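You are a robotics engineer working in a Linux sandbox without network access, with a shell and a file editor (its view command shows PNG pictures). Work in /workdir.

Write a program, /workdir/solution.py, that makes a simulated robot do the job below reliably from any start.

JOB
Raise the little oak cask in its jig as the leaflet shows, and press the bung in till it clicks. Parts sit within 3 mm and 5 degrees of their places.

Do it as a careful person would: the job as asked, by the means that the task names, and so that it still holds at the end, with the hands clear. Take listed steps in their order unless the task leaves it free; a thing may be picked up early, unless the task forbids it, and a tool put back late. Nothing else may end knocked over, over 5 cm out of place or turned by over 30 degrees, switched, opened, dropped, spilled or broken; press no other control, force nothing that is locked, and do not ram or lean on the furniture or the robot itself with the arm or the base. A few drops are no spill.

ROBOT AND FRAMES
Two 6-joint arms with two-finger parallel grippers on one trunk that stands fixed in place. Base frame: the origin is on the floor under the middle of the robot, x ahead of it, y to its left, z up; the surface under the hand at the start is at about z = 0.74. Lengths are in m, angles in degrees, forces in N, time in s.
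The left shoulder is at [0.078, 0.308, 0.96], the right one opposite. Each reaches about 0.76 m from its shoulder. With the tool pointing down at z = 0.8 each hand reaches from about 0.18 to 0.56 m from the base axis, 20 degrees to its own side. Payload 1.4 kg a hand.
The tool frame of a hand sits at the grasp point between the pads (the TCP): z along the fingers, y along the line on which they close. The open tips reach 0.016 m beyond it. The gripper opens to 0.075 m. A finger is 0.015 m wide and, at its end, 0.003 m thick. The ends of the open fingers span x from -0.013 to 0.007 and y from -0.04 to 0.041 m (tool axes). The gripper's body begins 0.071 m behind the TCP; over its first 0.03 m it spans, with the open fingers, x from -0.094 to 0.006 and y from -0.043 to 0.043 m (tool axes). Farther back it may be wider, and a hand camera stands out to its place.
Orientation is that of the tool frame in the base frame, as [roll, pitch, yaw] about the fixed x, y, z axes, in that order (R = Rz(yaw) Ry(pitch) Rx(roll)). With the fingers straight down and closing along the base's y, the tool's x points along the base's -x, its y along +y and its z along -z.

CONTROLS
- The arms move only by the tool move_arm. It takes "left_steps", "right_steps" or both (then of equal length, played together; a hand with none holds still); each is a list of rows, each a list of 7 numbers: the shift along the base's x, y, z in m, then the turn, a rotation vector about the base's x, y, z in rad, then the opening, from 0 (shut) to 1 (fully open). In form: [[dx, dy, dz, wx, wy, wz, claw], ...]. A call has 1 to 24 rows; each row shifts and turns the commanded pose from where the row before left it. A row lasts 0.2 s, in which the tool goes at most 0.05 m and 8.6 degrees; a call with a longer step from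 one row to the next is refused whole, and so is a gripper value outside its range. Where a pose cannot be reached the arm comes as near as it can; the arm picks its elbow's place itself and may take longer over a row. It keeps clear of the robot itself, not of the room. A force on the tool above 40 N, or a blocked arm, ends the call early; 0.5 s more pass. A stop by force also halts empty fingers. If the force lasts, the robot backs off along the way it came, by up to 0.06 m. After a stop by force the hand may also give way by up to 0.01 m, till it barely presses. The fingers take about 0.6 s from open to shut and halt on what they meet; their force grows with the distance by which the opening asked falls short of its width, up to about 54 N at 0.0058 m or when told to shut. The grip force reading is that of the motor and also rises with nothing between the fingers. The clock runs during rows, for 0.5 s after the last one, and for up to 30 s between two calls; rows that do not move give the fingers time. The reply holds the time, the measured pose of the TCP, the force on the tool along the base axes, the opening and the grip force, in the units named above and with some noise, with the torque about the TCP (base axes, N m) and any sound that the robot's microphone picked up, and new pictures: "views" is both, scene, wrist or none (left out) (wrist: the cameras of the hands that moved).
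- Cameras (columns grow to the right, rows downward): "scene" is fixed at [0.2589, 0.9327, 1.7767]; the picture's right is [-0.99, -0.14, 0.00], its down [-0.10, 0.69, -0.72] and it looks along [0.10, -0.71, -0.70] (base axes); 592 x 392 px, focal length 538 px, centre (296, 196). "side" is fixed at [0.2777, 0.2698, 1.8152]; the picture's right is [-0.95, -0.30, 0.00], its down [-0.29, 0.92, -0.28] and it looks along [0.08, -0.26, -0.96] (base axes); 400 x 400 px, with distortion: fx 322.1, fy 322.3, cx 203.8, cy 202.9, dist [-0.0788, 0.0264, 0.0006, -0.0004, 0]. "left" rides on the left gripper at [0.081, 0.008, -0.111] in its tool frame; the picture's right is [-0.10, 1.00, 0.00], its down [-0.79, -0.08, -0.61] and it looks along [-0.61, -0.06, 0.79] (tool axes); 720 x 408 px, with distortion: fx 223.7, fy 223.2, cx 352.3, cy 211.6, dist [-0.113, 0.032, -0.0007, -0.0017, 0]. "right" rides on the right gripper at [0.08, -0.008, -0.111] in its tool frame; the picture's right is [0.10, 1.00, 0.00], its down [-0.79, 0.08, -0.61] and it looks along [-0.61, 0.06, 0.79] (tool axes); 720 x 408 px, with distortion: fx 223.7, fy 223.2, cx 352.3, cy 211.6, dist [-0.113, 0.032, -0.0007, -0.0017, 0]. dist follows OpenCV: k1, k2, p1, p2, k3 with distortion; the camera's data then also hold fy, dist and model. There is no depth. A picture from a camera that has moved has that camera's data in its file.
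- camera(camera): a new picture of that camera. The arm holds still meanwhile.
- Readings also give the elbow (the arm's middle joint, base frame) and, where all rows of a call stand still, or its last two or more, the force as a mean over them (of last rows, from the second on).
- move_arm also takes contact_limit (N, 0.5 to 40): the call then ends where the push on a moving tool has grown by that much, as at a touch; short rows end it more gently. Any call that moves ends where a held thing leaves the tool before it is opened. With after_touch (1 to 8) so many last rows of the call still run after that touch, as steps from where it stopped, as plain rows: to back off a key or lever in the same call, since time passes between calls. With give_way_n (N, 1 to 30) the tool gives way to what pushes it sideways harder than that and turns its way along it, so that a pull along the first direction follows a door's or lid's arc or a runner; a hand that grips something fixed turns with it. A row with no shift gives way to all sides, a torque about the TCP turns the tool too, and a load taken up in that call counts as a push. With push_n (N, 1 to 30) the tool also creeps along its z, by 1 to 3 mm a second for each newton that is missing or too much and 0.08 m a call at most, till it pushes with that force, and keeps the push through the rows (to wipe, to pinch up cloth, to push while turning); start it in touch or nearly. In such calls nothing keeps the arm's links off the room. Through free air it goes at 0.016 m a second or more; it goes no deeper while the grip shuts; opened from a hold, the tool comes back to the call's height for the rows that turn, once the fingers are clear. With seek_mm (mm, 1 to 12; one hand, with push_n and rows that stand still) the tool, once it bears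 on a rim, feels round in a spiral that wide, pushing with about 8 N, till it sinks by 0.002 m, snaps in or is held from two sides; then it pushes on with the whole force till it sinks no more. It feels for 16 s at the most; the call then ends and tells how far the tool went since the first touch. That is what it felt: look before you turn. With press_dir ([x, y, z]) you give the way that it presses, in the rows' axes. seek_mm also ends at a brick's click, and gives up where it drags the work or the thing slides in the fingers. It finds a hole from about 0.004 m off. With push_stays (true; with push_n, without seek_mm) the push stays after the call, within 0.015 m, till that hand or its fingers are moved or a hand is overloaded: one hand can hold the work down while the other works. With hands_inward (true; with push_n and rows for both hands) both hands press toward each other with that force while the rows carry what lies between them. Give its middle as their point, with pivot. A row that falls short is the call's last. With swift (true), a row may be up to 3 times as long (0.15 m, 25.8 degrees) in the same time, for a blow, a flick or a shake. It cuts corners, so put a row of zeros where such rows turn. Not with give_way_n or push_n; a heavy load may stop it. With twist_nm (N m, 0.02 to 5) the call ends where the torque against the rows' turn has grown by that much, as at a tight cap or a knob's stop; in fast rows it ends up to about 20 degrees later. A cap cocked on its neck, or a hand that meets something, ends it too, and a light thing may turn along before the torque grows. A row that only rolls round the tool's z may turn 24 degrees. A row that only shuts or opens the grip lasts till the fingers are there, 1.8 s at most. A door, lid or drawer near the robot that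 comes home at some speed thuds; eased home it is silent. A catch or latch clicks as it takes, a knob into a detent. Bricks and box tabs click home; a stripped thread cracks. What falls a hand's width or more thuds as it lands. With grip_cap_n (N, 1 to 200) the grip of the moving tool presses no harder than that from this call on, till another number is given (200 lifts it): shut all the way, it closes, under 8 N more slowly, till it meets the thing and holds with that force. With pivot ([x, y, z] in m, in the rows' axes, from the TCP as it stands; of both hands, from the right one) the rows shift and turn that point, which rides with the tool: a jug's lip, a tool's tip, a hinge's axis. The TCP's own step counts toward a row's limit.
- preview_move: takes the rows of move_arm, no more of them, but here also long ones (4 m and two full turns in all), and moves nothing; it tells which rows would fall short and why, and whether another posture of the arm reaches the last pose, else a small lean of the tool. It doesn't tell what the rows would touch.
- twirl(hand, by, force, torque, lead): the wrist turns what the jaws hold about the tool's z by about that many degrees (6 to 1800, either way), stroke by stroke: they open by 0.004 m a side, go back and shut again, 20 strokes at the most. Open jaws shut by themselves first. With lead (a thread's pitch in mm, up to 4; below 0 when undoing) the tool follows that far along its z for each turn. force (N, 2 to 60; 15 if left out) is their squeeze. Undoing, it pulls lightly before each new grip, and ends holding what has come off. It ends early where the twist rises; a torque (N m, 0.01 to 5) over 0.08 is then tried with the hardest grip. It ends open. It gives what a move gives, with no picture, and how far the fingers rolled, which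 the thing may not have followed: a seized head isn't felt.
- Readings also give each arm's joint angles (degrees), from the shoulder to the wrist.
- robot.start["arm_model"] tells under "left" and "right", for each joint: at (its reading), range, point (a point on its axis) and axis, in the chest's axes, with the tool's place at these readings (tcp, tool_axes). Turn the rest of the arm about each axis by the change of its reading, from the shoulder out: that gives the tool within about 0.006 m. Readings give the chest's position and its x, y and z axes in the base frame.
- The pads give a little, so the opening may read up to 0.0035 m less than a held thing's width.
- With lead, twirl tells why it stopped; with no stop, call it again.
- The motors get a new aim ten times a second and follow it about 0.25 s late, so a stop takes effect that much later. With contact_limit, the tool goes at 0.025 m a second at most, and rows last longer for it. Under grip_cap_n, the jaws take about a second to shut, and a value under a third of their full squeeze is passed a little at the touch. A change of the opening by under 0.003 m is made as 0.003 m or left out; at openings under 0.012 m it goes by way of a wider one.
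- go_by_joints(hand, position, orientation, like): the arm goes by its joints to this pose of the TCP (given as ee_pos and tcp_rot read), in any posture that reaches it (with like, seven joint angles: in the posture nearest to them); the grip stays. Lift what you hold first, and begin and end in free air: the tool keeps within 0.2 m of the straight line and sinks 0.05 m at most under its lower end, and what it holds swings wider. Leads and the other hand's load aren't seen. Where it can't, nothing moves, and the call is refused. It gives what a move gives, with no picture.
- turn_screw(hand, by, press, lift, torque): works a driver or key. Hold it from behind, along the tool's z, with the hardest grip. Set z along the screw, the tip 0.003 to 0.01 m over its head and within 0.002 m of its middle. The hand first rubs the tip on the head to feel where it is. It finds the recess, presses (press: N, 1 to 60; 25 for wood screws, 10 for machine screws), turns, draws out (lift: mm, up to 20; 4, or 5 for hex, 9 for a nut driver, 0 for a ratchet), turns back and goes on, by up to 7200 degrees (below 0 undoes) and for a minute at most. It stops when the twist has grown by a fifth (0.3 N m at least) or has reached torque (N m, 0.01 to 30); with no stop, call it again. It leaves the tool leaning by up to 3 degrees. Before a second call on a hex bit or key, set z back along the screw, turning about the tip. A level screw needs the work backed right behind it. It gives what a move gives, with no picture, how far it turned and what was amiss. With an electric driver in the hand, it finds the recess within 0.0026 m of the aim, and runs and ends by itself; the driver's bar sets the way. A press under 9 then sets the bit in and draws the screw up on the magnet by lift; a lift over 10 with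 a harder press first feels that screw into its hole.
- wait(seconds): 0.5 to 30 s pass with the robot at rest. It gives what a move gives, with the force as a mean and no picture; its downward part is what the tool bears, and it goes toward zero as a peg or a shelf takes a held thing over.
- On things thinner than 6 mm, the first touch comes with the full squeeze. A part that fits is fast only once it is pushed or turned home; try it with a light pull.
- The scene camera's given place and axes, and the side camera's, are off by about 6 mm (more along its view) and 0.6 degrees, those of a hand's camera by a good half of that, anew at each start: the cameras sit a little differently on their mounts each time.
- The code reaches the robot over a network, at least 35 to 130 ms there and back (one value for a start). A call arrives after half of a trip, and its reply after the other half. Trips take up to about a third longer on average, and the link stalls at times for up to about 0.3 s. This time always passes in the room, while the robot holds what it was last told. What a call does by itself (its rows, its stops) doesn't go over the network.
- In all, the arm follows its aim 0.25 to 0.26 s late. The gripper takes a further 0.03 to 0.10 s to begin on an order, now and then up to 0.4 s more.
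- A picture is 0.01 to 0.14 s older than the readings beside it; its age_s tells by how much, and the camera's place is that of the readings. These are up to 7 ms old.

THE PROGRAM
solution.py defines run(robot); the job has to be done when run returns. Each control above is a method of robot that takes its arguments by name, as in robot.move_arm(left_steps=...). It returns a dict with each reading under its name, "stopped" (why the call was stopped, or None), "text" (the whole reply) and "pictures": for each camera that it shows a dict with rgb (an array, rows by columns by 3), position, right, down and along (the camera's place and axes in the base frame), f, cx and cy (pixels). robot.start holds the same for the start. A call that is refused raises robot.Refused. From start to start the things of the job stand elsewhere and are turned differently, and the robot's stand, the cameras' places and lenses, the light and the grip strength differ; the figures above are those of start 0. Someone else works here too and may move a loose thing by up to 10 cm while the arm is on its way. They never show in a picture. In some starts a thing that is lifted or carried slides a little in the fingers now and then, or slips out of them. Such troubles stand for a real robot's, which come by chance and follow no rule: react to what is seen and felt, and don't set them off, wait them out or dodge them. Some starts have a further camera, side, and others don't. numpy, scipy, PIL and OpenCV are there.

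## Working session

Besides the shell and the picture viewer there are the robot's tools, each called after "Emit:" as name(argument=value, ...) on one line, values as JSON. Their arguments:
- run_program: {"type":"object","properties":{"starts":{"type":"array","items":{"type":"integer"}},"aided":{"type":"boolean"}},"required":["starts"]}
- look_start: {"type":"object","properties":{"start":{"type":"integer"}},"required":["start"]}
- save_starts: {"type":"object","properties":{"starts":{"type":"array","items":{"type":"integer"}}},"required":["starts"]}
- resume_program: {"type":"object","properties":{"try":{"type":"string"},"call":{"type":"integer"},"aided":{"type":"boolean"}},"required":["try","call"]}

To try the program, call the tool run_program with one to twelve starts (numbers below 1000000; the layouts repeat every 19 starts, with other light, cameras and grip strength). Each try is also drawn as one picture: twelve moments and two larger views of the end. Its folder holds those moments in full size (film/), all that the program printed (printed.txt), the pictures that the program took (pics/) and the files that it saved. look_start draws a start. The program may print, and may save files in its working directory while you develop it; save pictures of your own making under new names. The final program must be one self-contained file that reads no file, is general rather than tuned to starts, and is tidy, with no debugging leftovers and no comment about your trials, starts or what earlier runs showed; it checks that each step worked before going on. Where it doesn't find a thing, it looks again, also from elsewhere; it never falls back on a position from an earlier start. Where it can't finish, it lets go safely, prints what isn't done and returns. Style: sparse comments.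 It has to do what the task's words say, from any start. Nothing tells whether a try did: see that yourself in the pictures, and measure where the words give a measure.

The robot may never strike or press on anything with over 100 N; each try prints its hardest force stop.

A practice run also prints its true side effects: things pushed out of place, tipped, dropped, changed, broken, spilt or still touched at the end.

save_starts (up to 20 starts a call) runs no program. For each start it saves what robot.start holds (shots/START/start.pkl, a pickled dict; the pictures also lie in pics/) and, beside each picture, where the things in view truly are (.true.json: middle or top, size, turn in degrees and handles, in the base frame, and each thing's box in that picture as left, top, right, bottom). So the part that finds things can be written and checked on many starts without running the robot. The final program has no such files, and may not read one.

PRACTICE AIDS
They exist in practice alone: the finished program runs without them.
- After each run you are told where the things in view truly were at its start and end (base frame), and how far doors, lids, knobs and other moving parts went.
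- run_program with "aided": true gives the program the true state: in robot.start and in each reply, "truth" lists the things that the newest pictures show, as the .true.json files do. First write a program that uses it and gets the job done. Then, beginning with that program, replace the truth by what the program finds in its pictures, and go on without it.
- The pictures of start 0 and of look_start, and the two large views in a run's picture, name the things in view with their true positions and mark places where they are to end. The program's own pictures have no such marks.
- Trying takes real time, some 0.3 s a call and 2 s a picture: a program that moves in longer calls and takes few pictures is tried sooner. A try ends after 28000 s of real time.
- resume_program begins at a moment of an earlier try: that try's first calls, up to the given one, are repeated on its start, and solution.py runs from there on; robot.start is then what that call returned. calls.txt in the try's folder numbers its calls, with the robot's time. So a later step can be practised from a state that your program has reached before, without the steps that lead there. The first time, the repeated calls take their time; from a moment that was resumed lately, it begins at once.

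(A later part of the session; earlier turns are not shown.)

```bash
cd /workdir && cat src/l_job.py src/k_grip.py
```

```text
AROUND = range(0, 360, 10)
ORDER = [20, 60, 340, 300, 260, 100, 220, 140, 180]
# Height of each part's seat above the jig's floor, in mm.
SEATS = {'foot hoop': 0, 'bottom': -4, 'waist hoop': 36, 'chest hoop': 90, 'top hoop': 124, 'head': 132}
# Radius and height of the rim on which a part may be pressed, and how far above its seat it may hang.
RIMS = {'foot hoop': (53, 16, 12), 'bottom': (0, 34, 6), 'waist hoop': (58, 14, 10), 'chest hoop': (58, 14, 50),
        'top hoop': (53.5, 16, 16), 'head': (16, 29, 8), 'bung': (0, 28, 8)}
STAIRS = {'foot hoop': [(48, [2, 2, 5], 1), (17, [1, 1, 3], 2)], 'bottom': [(14, [1.5, 1.5, 3], 1)],
          'waist hoop': [(15, [1, 1, 3], 2)]}
VARIANT = 0
FLAT_PLAY, STAVE_PLAY = spread([0.9, 0.9, 0.1], [0.1, 0.1, 1.5]), spread([1, 1, 0.1], [1, 1, 2])


def pinch(radius, height, depth, leeway=2):
    options = box((90, -90), range(10, 51, 5))
    return Hold([grasp((radius * MM, 0, height * MM), side, lean, depth * MM) for side, lean in options],
                0.1 * ((options[:, 1] - 25) / 20) ** 2, 20, 1.2, 54, leeway)


def across(top, depth, opening, width, force, leans, sides=(90, -90)):
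    options = box(sides, leans)
    return Hold([grasp(np.array(top) * MM, side, lean, depth * MM) for side, lean in options],
                0.1 * ((options[:, 1] - 25) / 20) ** 2, opening, width, force)


STAVE = across((-0.6, 0, 140), 13, 28, 8.7, 35, range(20, 55, 3))
PARTS = {
    'foot hoop': ('small hoop', pinch(53, 16, 11)),
    'bottom': ('bottom', across((0, 0, 34), 11, 75, 63, 30, range(10, 51, 5), (0, 180))),
    'waist hoop': ('large hoop', pinch(58, 14, 9.5)),
    'chest hoop': ('large hoop', pinch(58, 14, 6, 1)),
    'top hoop': ('small hoop', pinch(53, 16, 6, 1)),
    'head': ('head', across((0, 0, 29), 11, 60, 39.3, 30, range(15, 46, 5))),
    'bung': ('bung', across((0, 0, 28), 9, 50, 26.4, 15, range(20, 46, 5))),
}


def about(point_mm, R):
    return pose(np.array(point_mm) * MM, R) @ pose(-np.array(point_mm) * MM)


def rack_ways():
    """A stave jams if its top is pulled aside before it has risen; the pads alone may be askew."""
    tilts = {(-1.5, -1, 0): 0, (-1.2, 1, 6): 0.2}
    options = list(product(tilts, (0, 3, 6, 9)))
    return Ways([[pose((0, 0, h * MM), turn('y', tilt)) @ about((0, 0, 134), turn('y', askew))
                  for h, tilt in zip((0, 22, 55), row)] for row, askew in options],
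                [tilts[row] + (askew / 7) ** 2 for row, askew in options])


def in_ring(out, along, up, roll=0, tilt=0):
    """A stave's pose against its slot, in mm and degrees."""
    swing = pose((-RING, 0, 0), turn('z', np.degrees(along * MM / RING)))
    return swing @ pose((RING + out * MM, 0, up * MM), turn('xy', (-roll, tilt)))


def neighbours(azimuth):
    """Whether the slots on either side are filled before this one."""
    return [(azimuth + step) % 360 in ORDER[:ORDER.index(azimuth)] for step in (-40, 40)]


def slot_ways(azimuth):
    """Ways into a slot of the ring, keeping away from the neighbours that stand by then."""
    right, left = neighbours(azimuth)
    away, last = right - left, right and left
    sides = [-1, 0, 1] if not (right or left) else sorted({0, away})
    rolls = sorted({(s * a + 0.4 * away, s * b) for s in sides for a, b in ((0, 0), (0, 7), (2, 10), (4, 14), (6, 16))})
    tilts = [(0.3, 3), (0.3, 7)] if last else [(0, 0), (0, 6), (-1.5, -4)] + [(-3, -9)] * (not away)
    poses, drawback = [], []
    for (roll, high_roll), (tilt, high_tilt) in product(rolls, tilts):
        roll -= away * 0.36 * min(tilt, 0)
        poses.append([in_ring(0, 0, 5, roll, tilt),
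                      in_ring(1 if last else -1, 3 * away, 24, roll + 0.15 * (high_roll - roll), tilt + last),
                      in_ring(4 if last else -2, 9 * away, 62, high_roll, high_tilt)])
        drawback.append((roll / 6) ** 2 + (tilt / 4) ** 2 + (abs(high_roll) + abs(high_tilt)) / 150)
    return Ways(poses, drawback)


class Cooper(Handler):
    def __init__(self, robot):
        super().__init__(robot)
        self.fitted = {}

    @property
    def ring(self):
        return {azimuth: self.fitted[azimuth] for azimuth in ORDER if azimuth in self.fitted}

    @property
    def jig(self):
        return self.all('jig')[0]

    def spare(self, kind):
        return [thing for thing in self.all(kind) if not thing.carrier]

    def seat(self, name):
        if name == 'bung':
            return self.fitted['head'].T @ pose((0, 0, 0.014))
        return self.jig.T @ pose((0, 0, SEATS[name] * MM))

    def fetch(self, things, hold, ways_out, seat, ways_in, bias=lambda thing: 0):
        """Chooses a thing, a hand and a grip that suit both the taking and the placing, and takes the thing up."""
        plans = []
        for hand in self.left, self.right:
            if hand.held:
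                return hand
        for hand in self.left, self.right:
            placing = self.effort(hand, seat, ways_in, hold.grips, hold.opening, self.obstacles())[0] + hold.drawback
            grips = hold.grips[np.isfinite(placing)]
            for thing in things if len(grips) else []:
                taking, ways = self.effort(hand, footing(thing), ways_out, grips, hold.opening, self.obstacles(thing))
                cost = taking + placing[np.isfinite(placing)] + bias(thing)
                plans.append((cost.min(), hand, thing, ways_out.poses[ways[cost.argmin()]], grips[cost.argmin()]))
        cost, hand, thing, way, grip = min(plans, key=lambda plan: plan[0], default=[np.inf] * 5)
        if cost == np.inf:
            raise Failed('no way to take a part to its place')
        note('plan', cost, hand.name, thing.kind, thing.T[:2, 3] * 1000, 'lean', np.degrees(np.arccos(-grip[2, 2])), offset(np.eye(4), way[0])[3:])
        self.park(self.other(hand))
        self.take(hand, thing, way, grip, hold)
        return hand

    def bring(self, hand, seat, ways):
        """Carries the held thing to the mouth of the best way into its seat, and returns that way."""
        thing, hold, way = hand.held, hand.hold, None
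        for _ in range(3):
            cost, best = self.effort(hand, seat(), ways, inv(thing.local)[None], hold.opening, self.obstacles())
            if way is not None and cost > 0.7 * self.effort(
                    hand, seat(), Ways([way]), inv(thing.local)[None], hold.opening, self.obstacles())[0] - 0.3:
                break
            way = ways.poses[best[0]]
            note('way', cost, *[offset(np.eye(4), T)[3:] for T in way], hand.solve(seat() @ way @ inv(thing.local))[:, 2])
            self.travel(hand, seat() @ way[-1] @ inv(thing.local))
            self.check(hand)
        return way

    def carry(self, name, lowest, highest):
        """Takes a round part and holds it above its seat. Returns the hand and the turn that the part is to have."""
        (kind, hold), yaws = PARTS[name], (0, 180) if name == 'bottom' else AROUND
        ways = level_ways(yaws, lowest, (lowest + highest) / 2, highest)
        hand = self.fetch(self.spare(kind), hold, level_ways(yaws, 0, 18, 45), self.seat(name), ways,
                          lambda thing: name in ('foot hoop', 'waist hoop') and thing.T[1, 3] < 0)
        return hand, pose(R=self.bring(hand, lambda: self.seat(name), ways)[0, :3, :3])

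    def let_go(self, hand, name, seat, play, rise, things=()):
        """Lets the held part fall into its seat and looks at it there."""
        thing = hand.held
        self.release(hand, play)
        thing.seat(seat, play, self.jig)
        self.fitted[name] = thing
        hand.rise(rise)
        self.watch(hand, thing, *things)
        note('let go', thing.kind, thing.seen, thing.shown, offset(seat, thing.T))

    def lay(self, name):
        """Lays a hoop or the bottom in the jig."""
        stairs = STAIRS[name] + [(3, [0.6, 0.6, 2.5], 2)]
        hand, yaw = self.carry(name, 2, stairs[0][0] + 20)
        self.lower(hand, lambda up: self.seat(name) @ raised(yaw, up * MM), stairs)
        self.let_go(hand, name, self.seat(name) @ yaw, FLAT_PLAY, 0.035 + stairs[0][0] * MM / 2)

    def sits(self, name):
        thing, seat = self.fitted[name], self.seat(name)
        miss = offset(seat, thing.T)
        return thing.seen > 0.45 and norm(miss[:2]) < 3 and abs(miss[2]) < 1.6 and slant(seat, thing.T) < 2

    def slot(self, azimuth):
        return self.jig.T @ pose(polar(RING, azimuth), turn('z', azimuth))

    def prospects(self, azimuth):
        """For each spare stave, how hard the later slots are to fill with the others."""
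        staves, later = self.spare('stave'), ORDER[ORDER.index(azimuth) + 1:]
        cost, points = np.full((len(later), len(staves)), 3.0), crust([self.jig])
        for hand in self.left, self.right:
            taking = np.array([self.effort(hand, footing(t), rack_ways(), STAVE.grips, 0.02, points)[0] for t in staves])
            for row, slot in zip(cost, later):
                placing = self.effort(hand, self.slot(slot), slot_ways(slot), STAVE.grips, 0.02, points)[0]
                row[:] = np.minimum(row, (taking + placing).min(1))
        others = (np.delete(cost, k, 1) for k in range(len(staves)))
        return {t: rest[linear_sum_assignment(rest)].sum() for t, rest in zip(staves, others)}

    def stand(self, azimuth):
        def seat():
            return self.slot(azimuth)

        def groove():
            hoop, bottom = (offset(seat(), t.T)[0] + RING / MM for t in floor)
            return seat() @ in_ring(min((hoop + bottom) / 2 + 0.2, hoop + 0.5), -0.2 * wrap(azimuth) / 40, 0)

        floor = [self.fitted[name] for name in ('foot hoop', 'bottom')]
        near = [t for name, t in self.fitted.items() if name in PARTS or abs(wrap(name - azimuth)) == 40]
        ways, away = slot_ways(azimuth), -np.diff(np.array(neighbours(azimuth), int))[0]
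        prospects = {} if self.left.held or self.right.held else self.prospects(azimuth)
        hand = self.fetch(self.spare('stave'), STAVE, rack_ways(), seat(), ways, prospects.get)
        thing = hand.held
        way = self.bring(hand, seat, ways)
        hand.through(groove() @ way[1] @ inv(thing.local))
        self.lower(hand, lambda up: groove() @ in_ring(0, 0.8 * away * (up > 10), up - 5) @ way[0],
                   [(21, [0.7, 1, 2.5], 3), (13, [1, 1.3, 2.5], 1), (6, [1.2, 1, 3], 1)], near)
        note('floor', offset(seat(), groove())[:2], *[offset(self.jig.T, t.T)[:3] for t in floor])
        miss = offset(seat(), thing.T)
        if miss[2] > 13 or norm(miss[:2]) > 5:
            raise Setback('the stave does not go into the groove')
        self.let_go(hand, azimuth, groove(), STAVE_PLAY, 0.022, near)
        if thing.seen < 0.4 or abs(offset(seat(), thing.T)[2]) > 10:
            raise Failed('a stave does not stand in its place')

    def girth(self, height, radius):
        """Points on the outside of the staves at that height, in the jig's frame."""
        arc = np.array([polar(radius, a) + (0, 0, height) for a in (-13, 13)]) * MM - (RING, 0, 0)
        return np.vstack([apply(inv(self.jig.T) @ self.ring[a].T, arc) for a in sorted(self.ring)]) * (1, 1, 0)

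    def crown(self, height=140, radius=51):
        """Level pose on the staves' tops, in the middle of the smallest circle round them at that height, and its radius."""
        middles = box(np.arange(-4, 4.1, 0.1), np.arange(-4, 4.1, 0.1), [0]) * MM
        radii = cdist(middles, self.girth(height, radius)) / MM
        best = np.exp((radii - radius) / 0.7).sum(1).argmin()
        return self.jig.T @ pose(middles[best] + (0, 0, STAVE_HEIGHT)), radii[best].max()

    def leans(self, tag):
        note('leans', tag, norm(self.girth(140, 51), axis=1).reshape(-1, 2).mean(1) / MM - 51, offset(self.jig.T, self.crown()[0])[:2],
             self.crown()[1], self.crown(124, 53.4)[1], np.array([self.ring[a].seen for a in sorted(self.ring)]))

    def hoop(self, name):
        """Slips a hoop over the staves' tops, its far side first, and lets it fall onto its ledge."""
        def goal(stair):
            out, up, tilt = stair
            return self.crown()[0] @ yaw @ pose((out * MM, 0, up * MM)) @ about((55, 0, 0), turn('y', -tilt))

        staves = list(self.ring.values())
        hand, yaw = self.carry(name, 137 - SEATS[name], 165 - SEATS[name])
        for _ in range(2):
            self.watch(hand, *staves)
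        self.leans('before')
        if name == 'chest hoop':
            self.lower(hand, goal, [((0, 5, 0), [1, 1, 2.5], 2), ((0, -5, 0), [1, 1, 1.5], 2)], staves)
            self.leans('around')
            for _ in range(5):
                if self.crown(124, 53.4)[1] < 55.8:
                    break
                points = self.girth(140, 51).reshape(-1, 2, 3).mean(1)
                worst = points[norm(points, axis=1).argmax()]
                aside = self.jig.T @ pose(-worst / norm(worst) * 0.0055 + (0, 0, STAVE_HEIGHT - 0.005)) @ yaw
                self.lower(hand, lambda _: aside, [(0, [1, 1, 1.5], 1)], staves)
                self.leans('pushed')
            self.lower(hand, goal, [((0.8, -6, 0), [0.8, 0.8, 1.5], 2)], staves)
        else:
            self.lower(hand, goal, [((-1.5, 9, 3), [0.8, 0.7, 2], 2), ((-1.5, 2.5, 3), [0.8, 0.6, 1.3], 2),
                                    ((1.5, 2, 3), [0.8, 0.6, 1.3], 2), ((0.8, -4, 1.5), [0.8, 0.8, 1.5], 2),
                                    ((0.3, -7, 0.5), [1, 1, 1.5], 1)], staves)
        self.leans('last')
        self.let_go(hand, name, self.seat(name) @ yaw, FLAT_PLAY, 0.03, staves)

    def examine(self, name):
        """Looks at a fitted part from farther off, and finds out how it lies if it is not in its seat."""
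        thing, seat = self.fitted[name], self.seat(name)
        hand = min(self.left, self.right, key=lambda h: norm((h.T - seat)[:3, 3]))
        self.view(hand, seat[:3, 3] + (0, 0, 0.02), 0.17, 90 * (seat[1, 3] - hand.chain.point[0, 1]), 45)
        picture = self.watch(hand, thing, *self.ring.values())
        if thing.seen < 0.65:
            room = RIMS[name][2] / 2
            thing.put(seat @ pose((0, 0, room * MM), thing.local[:3, :3]), spread([1.5, 1.5, 0.7 * room], [4, 4, 0]), self.jig)
            self.update(hand, picture, [thing], rough=True)
        note('examined', name, thing.seen, thing.shown, offset(seat, thing.T)[:3], slant(seat, thing.T))

    def bed(self, name):
        """Makes sure that a part sits. One that hangs askew is pressed at its highest point, stroking outwards."""
        def spot():
            return thing.T[:3, 3] + thing.T[:3, 2] * height * MM + out * radius * MM

        thing, (radius, height, _) = self.fitted[name], RIMS[name]
        if thing.seen > 0.75 and self.sits(name):
            return
        for _ in range(4):
            self.examine(name)
            if self.sits(name):
                thing.seat(thing.T, FLAT_PLAY, self.jig)
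                return
            out = np.array([0, 0, 1]) - thing.T[:3, 2] * thing.T[2, 2]
            out /= norm(out)
            bearing = np.degrees(np.arctan2(out[1], out[0]))
            hand = self.touch(spot, bearing + np.array([-120, -90, -60, 60, 90, 120]), [thing])
            hand.through(raised(hand.T, -0.01), pose(polar(0.004 * ('hoop' in name), bearing)) @ raised(hand.T, -0.018))
            hand.rise(0.045)
        raise Failed(f'the {name} does not sit in its place')

    def close(self, name):
        """Lays the head in the cask's mouth."""
        hand, yaw = self.carry(name, 2, 32)
        self.lower(hand, lambda up: self.crown()[0] @ raised(yaw, (up - 8) * MM),
                   [(13, [1, 1, 2.5], 2), (4, [1, 1, 2], 1)], [*self.ring.values(), self.fitted['top hoop']])
        self.let_go(hand, name, self.crown()[0] @ raised(yaw, -0.008), FLAT_PLAY, 0.03)

    def press(self, hand, at, most):
        """Presses harder and harder till the bung snaps in, and eases off."""
        for force in np.arange(5, most + 1, 2.5):
            hand.bear(at, force - 1, force, force)
            note('press', force, hand.reply[hand.name + '_ft_force'], hand.T[:3, 3] * 1000, hand.motor, hand.width, hand.heard)
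            if self.snapped():
                break
        hand.bear(at, force / 2, 0)

    def snapped(self):
        return any(sound in self.left.heard + self.right.heard for sound in ('snap', 'click'))

    def stop(self, name):
        """Sets the bung in its hole."""
        head = self.fitted['head']
        hand, yaw = self.carry(name, 6, 40)
        self.lower(hand, lambda up: self.seat(name) @ raised(yaw, up * MM),
                   [(20, [1, 1, 2.5], 2), (10, [0.8, 0.8, 2], 2)], [head])
        if VARIANT == 0:
            self.press(hand, apply(hand.held.T, (0, 0, 0.022)), 25)
            self.watch(hand, head)
            note('pressed', offset(self.seat(name), hand.held.T))
        self.let_go(hand, name, raised(self.seat(name), 0.006 * (not self.snapped())) @ yaw, spread([1, 1, 3], [3, 3, 0]), 0.03, [head])

    def drive(self, name):
        """Presses the bung in till it clicks."""
        bung, head = self.fitted[name], self.fitted['head']
        if not self.snapped():
            hand = self.touch(lambda: apply(bung.T, (0, 0, 0.0276)), range(-90, 91, 15), [bung, head])
            note('bung', offset(self.seat(name), bung.T))
            hand.through(raised(hand.T, -0.006))
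            self.press(hand, apply(hand.T, (0, 0, 0.016)), 25)
            hand.rise(0.035)
            self.watch(hand, bung, head)
        self.examine(name)
        if not self.snapped():
            raise Setback('the bung has not clicked')

    def attempt(self, step, name):
        for tries in range(5):
            try:
                if tries:
                    self.recover()
                if name not in self.fitted or step in (self.bed, self.drive):
                    step(name)
                return
            except (Halted, Setback) as trouble:
                note('setback', str(trouble))
        raise Failed('too many setbacks')

    def steps(self):
        yield self.survey, ()
        for name in STAIRS:
            yield self.attempt, (self.lay, name)
            yield self.attempt, (self.bed, name)
        for azimuth in ORDER:
            yield self.attempt, (self.stand, azimuth)
        for step, name in (self.hoop, 'chest hoop'), (self.hoop, 'top hoop'), (self.close, 'head'):
            yield self.attempt, (step, name)
            yield self.attempt, (self.bed, name)
        yield self.attempt, (self.stop, 'bung')
        yield self.attempt, (self.drive, 'bung')
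        yield self.park, (self.right,)
        yield self.park, (self.left,)
class Ways:
    """Ways out of a seat: for each, a few poses of the thing from seated to free, and its drawback."""

    def __init__(self, poses, drawback=0):
        self.poses, self.drawback = np.array(poses), np.zeros(len(poses)) + drawback


def level_ways(yaws, *heights):
    return Ways([[pose((0, 0, h * MM), turn('z', yaw)) for h in heights] for yaw in yaws])


def within(T, shift_mm, turn_deg):
    """Weights that make a miss of the given size along the axes of T count as one."""
    return both(T[:3, :3].T) / spread(shift_mm, turn_deg)[:, None]


def offset(seat, T):
    """Shift in mm and turn in degrees of a pose against its seat, along the seat's axes."""
    return gap(np.eye(4), inv(seat) @ T) / spread(1, 1)


def slant(seat, T):
    return np.degrees(np.arccos(min(seat[:3, 2] @ T[:3, 2], 1)))


def footing(thing):
    """The pose that a thing has in the fingers; they draw a stave upright that leans in its rack."""
    T = thing.T
    lean = offset(pose(R=turn('z', np.degrees(np.arctan2(T[1, 0], T[0, 0])))), T)[4]
    return T @ pose(R=turn('y', -lean)) if thing.kind == 'stave' and 2 < abs(lean) < 15 else T


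class Hold:
    """How a kind of thing is held: the possible tool poses on it, the opening to come with, and the squeeze."""

    def __init__(self, grips, drawback, opening, width, force, leeway=2):
        self.grips, self.drawback = np.array(grips), np.array(drawback)
        self.opening, self.width, self.force, self.leeway = opening * MM, width * MM, force, leeway


class Handler(Mover):
    """Takes things up, sets them down and presses on them."""

    def effort(self, hand, seat, ways, grips, opening, points):
        """For each grip, the strain of the best of the ways, and which way that is."""
        cost = self.strain(hand, (seat @ ways.poses)[:, :, None] @ grips, opening, points).max(1)
        cost += ways.drawback[:, None]
        return cost.min(0), cost.argmin(0)

    def settle(self, hand, goal, tolerance, things, rounds=3):
        """Looks and trims till the held thing, or else the tool, is at goal()."""
        for turns in range(rounds + 1):
            self.watch(hand, *things)
            if turns == rounds or not hand.trim(goal(), tolerance, hand.held.local if hand.held else np.eye(4)):
                return

    def lower(self, hand, goal, stairs, things=()):
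        """Brings the held thing down to goal(stair) stair by stair, setting it right on each."""
        thing = hand.held
        for stair, tolerance, rounds in stairs:
            if norm(gap(thing.T, goal(stair))[:3]) > 0.014:
                hand.through(goal(stair) @ inv(thing.local))
            self.settle(hand, lambda: goal(stair), within(goal(stair), tolerance, [1.3, 1.3, 2]), things, rounds)
            note('stair', stair, offset(goal(stair), thing.T), thing.seen)
            self.make_sure(hand)

    def take(self, hand, thing, way, grip, hold):
        """Grips a thing and lifts it along a way."""
        hand.opening = min(hold.opening + 2 * norm(((footing(thing) - thing.T) @ grip)[:3, 3]), OPEN)
        self.travel(hand, footing(thing) @ way[2] @ grip)
        self.watch(hand, thing)
        for T, tolerance, rounds in (way[1], [4, 4, 6], 1), (way[0], [1.8, 1.8, hold.leeway], 3):
            if thing.seen < 0.4:
                hand.through(footing(thing) @ way[2] @ grip)
                self.seek(hand, thing)
                raise Setback('it has been moved')
            hand.through(footing(thing) @ T @ grip)
            self.settle(hand, lambda: footing(thing) @ T @ grip, within(thing.T, tolerance, 2.5), [thing], rounds)
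        home = thing.home = footing(thing)
        miss = offset(hand.T, home @ way[0] @ grip) * [1, 0, 1, 0, 1, 0]
        if norm(miss[:3]) > 2 + hold.leeway:
            hand.through(home @ way[2] @ grip)
            raise Setback('the fingers do not get to their place')
        hand.relax()
        hand.fingers(0, grip_cap_n=hold.force)
        hand.fingers(0)
        note('grip', thing.kind, miss, hand.width)
        hand.held, hand.hold, hand.lost = thing, hold, False
        thing.put(hand.T @ twist(miss * spread(1, 1)) @ inv(grip), np.zeros(6), hand)
        thing.shake(spread([1.5, 0.7, 1], [1.5, 1.5, 2]))
        self.make_sure(hand)
        hand.through(home @ way[1] @ inv(thing.local))
        self.check(hand)
        if offset(home @ way[1], thing.T)[2] < -12 or offset(thing.T, hand.T)[2] - grip[2, 3] / MM > 1.5 + hold.leeway:
            hand.through(home @ way[0] @ inv(thing.local))
            self.release(hand, spread(2, 2))
            hand.through(home @ way[2] @ grip)
            raise Setback('it is jammed, or barely in the fingers')
        hand.through(home @ way[2] @ inv(thing.local))

    def check(self, hand):
        thing = hand.held
        thing.shake(spread(0.5, 1))
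        self.watch(hand)
        note('held', thing.kind, thing.seen, thing.shown, hand.width, gap(np.eye(4), inv(thing.local)) / spread(1, 1))
        self.make_sure(hand)

    def holds(self, hand):
        return not hand.lost and abs(hand.width - hand.hold.width) < 0.0035 and hand.held.seen > 0.35

    def make_sure(self, hand):
        if not self.holds(hand):
            raise Setback('it is not in the fingers as it should be')

    def release(self, hand, sigma):
        thing = hand.held
        hand.relax()
        hand.fingers(hand.hold.opening)
        hand.held = None
        thing.put(thing.T, sigma, follows=thing.motion())

    def touch(self, spot, yaws, things):
        """Sets the shut fingertips just above a spot, given by spot(), and returns the hand."""
        tips = np.array([grasp(np.zeros(3), yaw, lean, 0) for yaw, lean in box(yaws, range(15, 51, 5))])
        ways, hands = level_ways([0], 5, 30), [self.left, self.right]
        cost = np.array([self.effort(h, pose(spot()), ways, tips, 0, self.obstacles())[0] for h in hands])
        if cost.min() == np.inf:
            raise Failed('a part that has to be pressed is out of reach')
        hand, tip = hands[cost.min(1).argmin()], tips[cost.min(0).argmin()]
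        note('touch', hand.name, cost.min(), np.degrees(np.arccos(-tip[2, 2])))
        self.park(self.other(hand))
        hand.fingers(0, grip_cap_n=54)
        self.travel(hand, raised(pose(spot()), 0.025) @ tip)
        self.watch(hand, *things)
        hand.through(raised(pose(spot()), 0.006) @ tip)
        self.settle(hand, lambda: raised(pose(spot()), 0.003) @ tip, within(np.eye(4), [1, 1, 2.5], 4), things, 2)
        return hand

    def recover(self):
        """After a setback, lifts what a hand still holds, and finds again what it has lost."""
        for hand in self.left, self.right:
            thing = hand.held
            if thing and self.holds(hand):
                hand.rise(0.03)
            elif thing:
                self.release(hand, spread(5, 5))
                note('dropped', thing.kind, thing.T[:3, 3] * 1000, thing.home[:3, 3] * 1000)
                thing.put(thing.home, spread([3, 3, 0.2], [2, 3, 4]))
                hand.rise(0.04)
                self.seek(hand, thing)
```

```bash
cd /workdir && cat src/a_math.py src/b_chain.py src/c_arm.py src/g_hand.py
```

```text
from itertools import product

import cv2
import numpy as np
from scipy.optimize import linear_sum_assignment
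from scipy.sparse.csgraph import dijkstra
from scipy.spatial import ConvexHull
from scipy.spatial.distance import cdist
from scipy.spatial.transform import Rotation as Rot

MM = 0.001
inv = np.linalg.inv
norm = np.linalg.norm


def pose(p=(0, 0, 0), R=np.eye(3)):
    T = np.zeros(np.broadcast_shapes(np.shape(p)[:-1], np.shape(R)[:-2]) + (4, 4))
    T[..., :3, :3], T[..., :3, 3], T[..., 3, 3] = R, p, 1
    return T


def turn(axis, deg):
    return Rot.from_euler(axis, deg, degrees=True).as_matrix()


def apply(T, X):
    return np.asarray(X) @ T[:3, :3].T + T[:3, 3]


def twist(v):
    return pose(v[..., :3], Rot.from_rotvec(v[..., 3:]).as_matrix())


def gap(A, B):
    """Shift and rotation vector, in the outer frame, that take pose A to pose B."""
    return np.r_[B[:3, 3] - A[:3, 3], Rot.from_matrix(B[:3, :3] @ A[:3, :3].T).as_rotvec()]


def nudge(T, v):
    return pose(T[..., :3, 3] + v[..., :3], Rot.from_rotvec(v[..., 3:]).as_matrix() @ T[..., :3, :3])


def spread(shift_mm, turn_deg):
    return np.r_[np.broadcast_to(shift_mm, 3) * MM, np.radians(np.broadcast_to(turn_deg, 3))]


def raised(T, dz):
    return pose((0, 0, dz)) @ T


def downward(yaw, lean=0):
    """Tool axes with the fingers down, leaning towards the heading yaw."""
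    return turn('yz', [180 - lean, yaw])


def wrap(deg):
    return (deg + 180) % 360 - 180


def polar(r, deg):
    return np.array([r * np.cos(np.radians(deg)), r * np.sin(np.radians(deg)), 0])


def box(*spans):
    """All combinations of the values."""
    return np.stack(np.meshgrid(*spans, indexing='ij'), -1).reshape(-1, len(spans))
class Chain:
    """Kinematics of one arm: a turntable, three parallel joints and a two-joint wrist."""
    USED = [0, 1, 3, 4, 5, 6]

    def __init__(self, model, chest):
        self.zero = np.array(model['at'])[self.USED]
        self.range = np.array(model['range'])[self.USED]
        self.point = apply(chest, np.array(model['point'])[self.USED])
        axis = np.array(model['axis'])[self.USED] @ chest[:3, :3].T
        self.axis = axis / norm(axis, axis=1)[:, None]
        self.tool = chest @ pose(model['tcp'], Rot.from_matrix(np.array(model['tool_axes']).T).as_matrix())
        self.cross = np.cross(np.eye(3), self.axis[:, None])
        self.tool, self.point, self.axis = self.frames(np.array([0, 0, 90, 0, 90, 0]))
        self.zero = np.array([0., 0, 90, 0, 90, 0])
        self.cross = np.cross(np.eye(3), self.axis[:, None])
        p, a = self.point, self.axis
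        wrist = p[4] + a[4] * ((p[5] - p[4]) @ a[4])
        self.wrist = apply(inv(self.tool), wrist)
        links = np.diff(np.vstack([p[1:4], wrist])[:, ::2], axis=0)
        self.length, self.slant = norm(links, axis=1), np.arctan2(*links.T)

    def frames(self, q):
        """Tool pose, and a point and the direction of each joint axis, for one posture or a stack of them."""
        angles = np.radians(q - self.zero)[..., None, None]
        R = np.eye(3) + np.sin(angles) * self.cross + (1 - np.cos(angles)) * (self.cross @ self.cross)
        links = pose(self.point - np.einsum('...kij,kj->...ki', R, self.point), R)
        for k in range(1, 6):
            links[..., k, :, :] = links[..., k - 1, :, :] @ links[..., k, :, :]
        points, axes = (np.einsum('...kij,kj->...ki', links[..., :3, :3], v) for v in (self.point, self.axis))
        return links[..., 5, :, :] @ self.tool, points + links[..., :3, 3], axes

    def fk(self, q):
        return self.frames(q)[0]

    def jacobian(self, q, at=None):
        """Shift of a point that rides with the tool, and the tool's turn, for a degree of each joint."""
        T, points, axes = self.frames(q)
        return np.radians(np.hstack([np.cross(axes, (T[:3, 3] if at is None else at) - points), axes]).T)

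    def ik(self, T):
        """Elbow-up joint angles for one pose or a stack of them; NaN beyond reach."""
        R = T[..., :3, :3]
        w = T[..., :3, 3] + R @ self.wrist - self.point[0]
        heading = np.arctan2(w[..., 1], w[..., 0])
        ahead = np.stack([np.cos(heading), np.sin(heading), 0 * heading], -1)
        side = np.cross([0, 0, 1], ahead)
        z = R[..., 2]
        pitch = np.arctan2((z * ahead).sum(-1), z[..., 2]) % (2 * np.pi)
        normal = ahead * np.cos(pitch)[..., None] - np.array([0, 0, 1]) * np.sin(pitch)[..., None]
        shoulder = self.point[1] - self.point[0]
        l1, l2, l3 = self.length
        x = np.hypot(w[..., 0], w[..., 1]) - shoulder[0] - l3 * np.sin(pitch)
        y = w[..., 2] - shoulder[2] - l3 * np.cos(pitch)
        c = (x * x + y * y - l1 * l1 - l2 * l2) / (2 * l1 * l2)
        bend = np.arccos(np.where(np.abs(c) < 1, c, np.nan))
        upper = np.arctan2(x, y) - np.arctan2(l2 * np.sin(bend), l1 + l2 * np.cos(bend))
        q2 = upper - self.slant[0]
        q3 = upper + bend - self.slant[1] - q2
        hand = self.axis[0, 2]
        roll = np.arctan2(-(R[..., 1] * normal).sum(-1), (R[..., 0] * normal).sum(-1))
        q = [heading * hand, q2, q3, pitch - self.slant[2] - q2 - q3, -np.arcsin((z * side).sum(-1)) * hand, roll * hand]
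        return np.degrees(np.stack(q, -1)) + self.zero

    def margin(self, q):
        """Degrees left to the nearest joint limit."""
        return np.nan_to_num(np.minimum(q - self.range[:, 0], self.range[:, 1] - q), nan=-99).min(-1)
OPEN = 0.075
MASSES = np.array([1.0, 0.45, 0.4, 0.6])
# For each joint, in degrees and degrees per N m of load: its lag in motion, the kick that frees it, and its droop.
FRICTION = np.array([(0.33, 0.46, 0.49, 0.51, 0.55, 0.54), (0, 0.11, 0.09, 0.65, 1.36, 0)])
STICTION = np.array([(0.35, -0.2, 0.8, 1.0, 1.15, 1.1), (0, 0.3, 0.2, 1.0, 2.4, 0)])
DROOP = np.array([0, 0.04, 0.07, 0.11, 0.9, 0])
# Its free play, how far it goes for a degree of kick beyond that, and the scatter of such a step.
PLAY = np.array([0.175, 0.075, 0.01, 0.03, 0.1, 0.07])
GAIN = np.array([1, 0.7, 0.6, 0.5, 0.57, 0.57])
SCATTER = np.array([0.1, 0.13, 0.25, 0.14, 0.07, 0.08])
# Bending the elbow while the tool stays nearly where it is; a small error in the aim goes a long way here.
FOLD = np.array([0, -0.5, 1, -0.5, 0, 0])


class Halted(Exception):
    """The robot ended a call early."""


class Arm:
    """One arm, driven in joint space so that the joints' friction and play can be made up for."""

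    def __init__(self, robot, name):
        self.robot, self.name = robot, name
        self.chain = Chain(robot.start['arm_model'][name], pose(robot.start['chest position']))
        self.aim, self.misfits = self.reading(robot.start), []
        self.q = self.motor = self.angles(robot.start)
        self.reply, self.width, self.opening = robot.start, robot.start[name + '_width'], OPEN
        self.lag, self.kick, self.fold = np.zeros((2, 6)), np.zeros((2, 6)), 0
        self.heard, self.lost = '', False

    def reading(self, reply):
        return pose(reply[self.name + '_ee_pos'], turn('xyz', reply[self.name + '_tcp_rot']))

    def angles(self, reply):
        """The motors' angles, refined by the reading of the tool's pose."""
        q, noise = np.array(reply[self.name + '_joint angles'])[Chain.USED], spread(0.17, 0.04)
        miss, J = gap(self.chain.fk(q), self.reading(reply)), self.chain.jacobian(q) / noise[:, None]
        self.misfits.append(miss * [1, 1, 1, 0, 0, 0])
        self.bias = np.mean(self.misfits, 0)
        return q + np.linalg.solve(J.T @ J + np.eye(6) / 0.035 ** 2, J.T @ ((miss - self.bias) / noise))

    def read(self, reply):
        self.reply, self.width = reply, reply[self.name + '_width']
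        self.heard += reply.get('heard') or ''
        self.lost |= 'left the tool' in (reply['stopped'] or '')
        before, self.motor = self.motor, self.angles(reply)
        moved = np.where(np.abs(self.motor - before) > 0.08, self.motor - before, 0)
        self.q = self.motor + np.clip(self.q - before - moved, -PLAY, PLAY)

    def call(self, rows, **options):
        rows = [[*np.array(v, float).tolist(), float(self.opening / OPEN)] for v in rows]
        self.read(self.robot.move_arm(**{self.name + '_steps': rows}, **options))
        if self.reply['stopped'] or 'now the measured' in self.reply['text']:
            self.aim = self.reading(self.reply)
            raise Halted(self.reply['stopped'] or 'a pose was out of reach')

    def send(self, aims, **options):
        rows = []
        aims = np.clip(aims, *(self.chain.range + (0.3, -0.3)).T)
        aims[:, 2] = np.maximum(aims[:, 2], 22)
        for T in nudge(self.chain.fk(aims), self.bias):
            v = gap(self.aim, T)
            n = int(max(norm(v[:3]) / 0.048, norm(v[3:]) / 0.145)) + 1
            rows += [v / n] * n
            self.aim = T
        for part in np.array_split(rows, (len(rows) + 23) // 24):
            self.call(part, **options)

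    def torque(self, q):
        """Rough torque of the arm's own weight about each joint."""
        T, p, axes = self.chain.frames(q)
        wrist = apply(T, self.chain.wrist)
        middles = np.array([(p[2] + p[3]) / 2, (p[3] + wrist) / 2, wrist, apply(T, (-0.04, 0, -0.1))])
        carried = np.arange(6)[:, None] <= np.arange(2, 6)
        levers = ((middles - p[:, None]) * (MASSES * carried)[..., None]).sum(1)
        return (np.cross(levers, (0, 0, -9.81)) * axes).sum(1)

    def lead(self, q, way=0, table=FRICTION):
        """How far the aim has to be ahead of each motor to move it this way, or to leave it at ease."""
        load = self.torque(q)
        return way * (table[0] + table[1] * np.abs(load)) - DROOP * load

    def follow(self, path, rest=3, **options):
        """Goes along joint angles, one for each row, leading every joint by its lag."""
        aims, last, begun, way = [], self.q, self.q, np.zeros(6)
        for q in path:
            now = np.where(np.abs(q - last) > 0.02, np.sign(q - last), way)
            begun, way = np.where(now == way, begun, last), now
            side = (way > 0).astype(int), np.arange(6)
            lead = self.lead(q, way) + np.where(way == 0, self.motor - self.q, way * PLAY + self.lag[side])
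            aims += [q + lead] if aims else [last + lead, q + lead]
            last = q
        self.send(aims + aims[-1:] * rest, **options)
        moved = (self.motor - begun) * way > 0.5
        self.q = np.where(moved, self.motor - way * PLAY, self.q)
        if rest and np.abs(last - self.q).max() < 1.2:
            self.lag[side] += 0.06 * moved * (last - self.q)

    def tap(self, change):
        """Small steps of some joints, each by a kick that lasts one row."""
        way, before = np.sign(change), self.motor
        side = (way > 0).astype(int), np.arange(6)
        goal = np.where(way == 0, before, self.q + change + way * PLAY)
        size = np.abs(goal - before)
        kick, rest = before + self.lead(goal, way, STICTION) + way * (size / GAIN + self.kick[side]), goal + self.lead(goal)
        rest[0] = kick[0]
        self.send(np.array([kick, rest, rest]) + self.fold * FOLD)
        jump = (self.motor - goal)[2]
        self.fold = np.clip(0.6 * self.fold - 0.8 * jump * (abs(jump) > 0.6 + size[2]), -2.5, 2.5)
        self.kick *= 0.98
        self.kick[side] += np.abs(way) * np.clip(0.5 * (size - (self.motor - before) * way), -0.15, 0.15)
        self.kick = np.clip(self.kick, -0.4, 0.7)

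    def relax(self):
        self.send([self.motor + self.lead(self.motor)])

    def fingers(self, opening, **options):
        self.opening = min(opening, OPEN)
        self.call(np.zeros((2, 6)), **options)

    def photo(self):
        self.call(np.zeros((1, 6)), views='wrist')
        return Picture(self.reply['pictures'][self.name])
SAG = np.array([0, 0.04, 0, 0.22, 0.18, 0])
LONGEST_TAP = np.array([1, 0.8, 0.9, 1, 1.2, 1.5])
STIFFNESS, LONGEST_LEAD = np.radians([80, 80, 80, 10, 10, 10]), 10.5
SLOP = np.array([0.09, 0.07, 0.07, 0.1, 0.08, 0.1])


class Hand(Arm):
    """An arm whose true place is learnt from its camera: joint offsets, sag, its stand and the camera's seat."""

    def __init__(self, robot, name, est):
        super().__init__(robot, name)
        self.est, self.held = est, None
        self.mount = inv(self.aim) @ camera_pose(robot.start['pictures'][name])
        self.offset, self.sag, self.slop, self.stand, self.tip, self.seat = (est.add(np.array(sigma)) for sigma in (
            [0.6, 0.9, 0.6, 3, 1.5, 3], [0, 0.04, 0.06, 0.15, 0.12, 0], SLOP,
            spread([13, 4, 5], [0.3, 0.8, 0]), spread(1, 0), spread(2.6, 0.3)))
        cube = apply(self.mount, box((-0.012, 0.012), (-0.012, 0.012), (-0.024, 0)))
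        self.body = BODY + [Solid(cube)]

    def read(self, reply):
        before = self.motor
        super().read(reply)
        moved = np.maximum(np.abs(self.motor - before) - 0.1, 0)
        self.est.fade(self.slop, np.exp(-moved / 15 - moved.sum() / 60 - 0.01), SLOP)

    def errors(self):
        """What is to be added to the joint angles, and the poses that go before and after the chain."""
        x, foot = self.est.x, pose(self.chain.point[0])
        angles = x[self.offset] + x[self.slop] + (SAG + x[self.sag]) * self.torque(self.q)
        return angles, foot @ twist(x[self.stand]) @ inv(foot), twist(x[self.tip])

    def tool(self, q=None):
        angles, before, after = self.errors()
        return before @ self.chain.fk((self.q if q is None else q) + angles) @ after

    T = property(tool)

    def solve(self, T):
        angles, before, after = self.errors()
        return self.chain.ik(inv(before) @ T @ inv(after)) - angles

    def camera(self):
        return self.tool() @ self.mount @ twist(self.est.x[self.seat])

    def motion(self):
        """How the tool moves with each estimated value."""
        J, T = np.zeros((6, len(self.est.x))), self.tool()
        angles, before, _ = self.errors()
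        joints = at_origin(before[:3, 3]) @ both(before[:3, :3]) @ self.chain.jacobian(self.q + angles, np.zeros(3))
        J[:, self.offset], J[:, self.slop], J[:, self.sag] = joints, joints, joints * self.torque(self.q)
        J[:, self.stand], J[:, self.tip] = at_origin(self.chain.point[0]), at_origin(T[:3, 3]) @ both(T[:3, :3])
        return J

    def camera_motion(self):
        J, T = self.motion(), self.camera()
        J[:, self.seat] = at_origin(T[:3, 3]) @ both(T[:3, :3])
        return J

    def through(self, *poses, step=0.008, **options):
        """Goes along straight lines from pose to pose, in rows of about that length."""
        path = []
        for a, b in zip((self.tool(),) + poses, poses):
            v = gap(a, b)
            path += list(self.solve(nudge(a, v * eased(int(max(norm(v[:3]) / step, norm(v[3:]) / 0.04)) + 2)[:, None])))
        if self.chain.margin(np.array(path)).min() < 0.3:
            raise Halted('a pose was out of reach')
        self.follow(path, **options)

    def rise(self, height):
        """Goes straight up, tipping the tool away from the shoulder as far as the arm's reach calls for."""
        side = np.cross(self.T[:3, 3] - self.chain.point[0], (0, 0, 1))
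        tools = nudge(raised(self.T, height), np.outer(np.radians(range(0, 25, 2)), np.r_[0, 0, 0, side / norm(side)]))
        q = self.solve(tools)
        self.through(tools[np.argmax((self.chain.margin(q) > 1) & (q[:, 2] > 28))])

    def bear(self, at, *forces):
        """Presses straight down at a point with these forces in turn, by leading each joint as far as its share needs."""
        angles, before, _ = self.errors()
        lever = np.degrees(-self.chain.jacobian(self.q + angles, apply(inv(before), at))[2])
        leads = self.lead(self.motor, np.clip(lever / 0.05, -1, 1)) + np.outer(forces, lever / STIFFNESS)
        self.send(self.motor + np.clip(leads, -LONGEST_LEAD, LONGEST_LEAD))

    def trim(self, goal, weights, at=np.eye(4), tries=7):
        """Taps the joints till the weighted miss of a frame that rides with the tool is below one.

        Returns the number of taps.
        """
        choices = (np.arange(1, 64)[:, None] >> np.arange(6)) & 1
        for taps in range(tries):
            miss = gap(self.T @ at, goal)
            if norm(miss[:3]) > 0.014 or norm(miss[3:]) > np.radians(4):
                self.through(goal @ inv(at))
                return taps + 1
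            miss = weights @ miss
            J = weights @ self.chain.jacobian(self.q, (self.chain.fk(self.q) @ at)[:3, 3])
            A = J * choices[:, None]
            steps = np.linalg.solve(A.transpose(0, 2, 1) @ A + 0.2 * np.eye(6), (miss @ A)[..., None])[..., 0]
            scatter = choices * (SCATTER + 0.15 * np.abs(steps)) * norm(J, axis=0)
            left = norm(miss - steps @ J.T, axis=1)
            cost = np.where(left < 0.75 * norm(miss), left ** 2 + 0.5 * (scatter ** 2).sum(1), np.inf)
            if norm(miss) < 1 or cost.min() == np.inf:
                return taps
            step = steps[cost.argmin()] * choices[cost.argmin()]
            self.tap(step / max(np.abs(step / LONGEST_TAP).max(), 1))
        return tries


def eased(count):
    t = np.linspace(0, 1, count + 1)[1:]
    return 0.5 * t + 0.5 * t * t * (3 - 2 * t)
```

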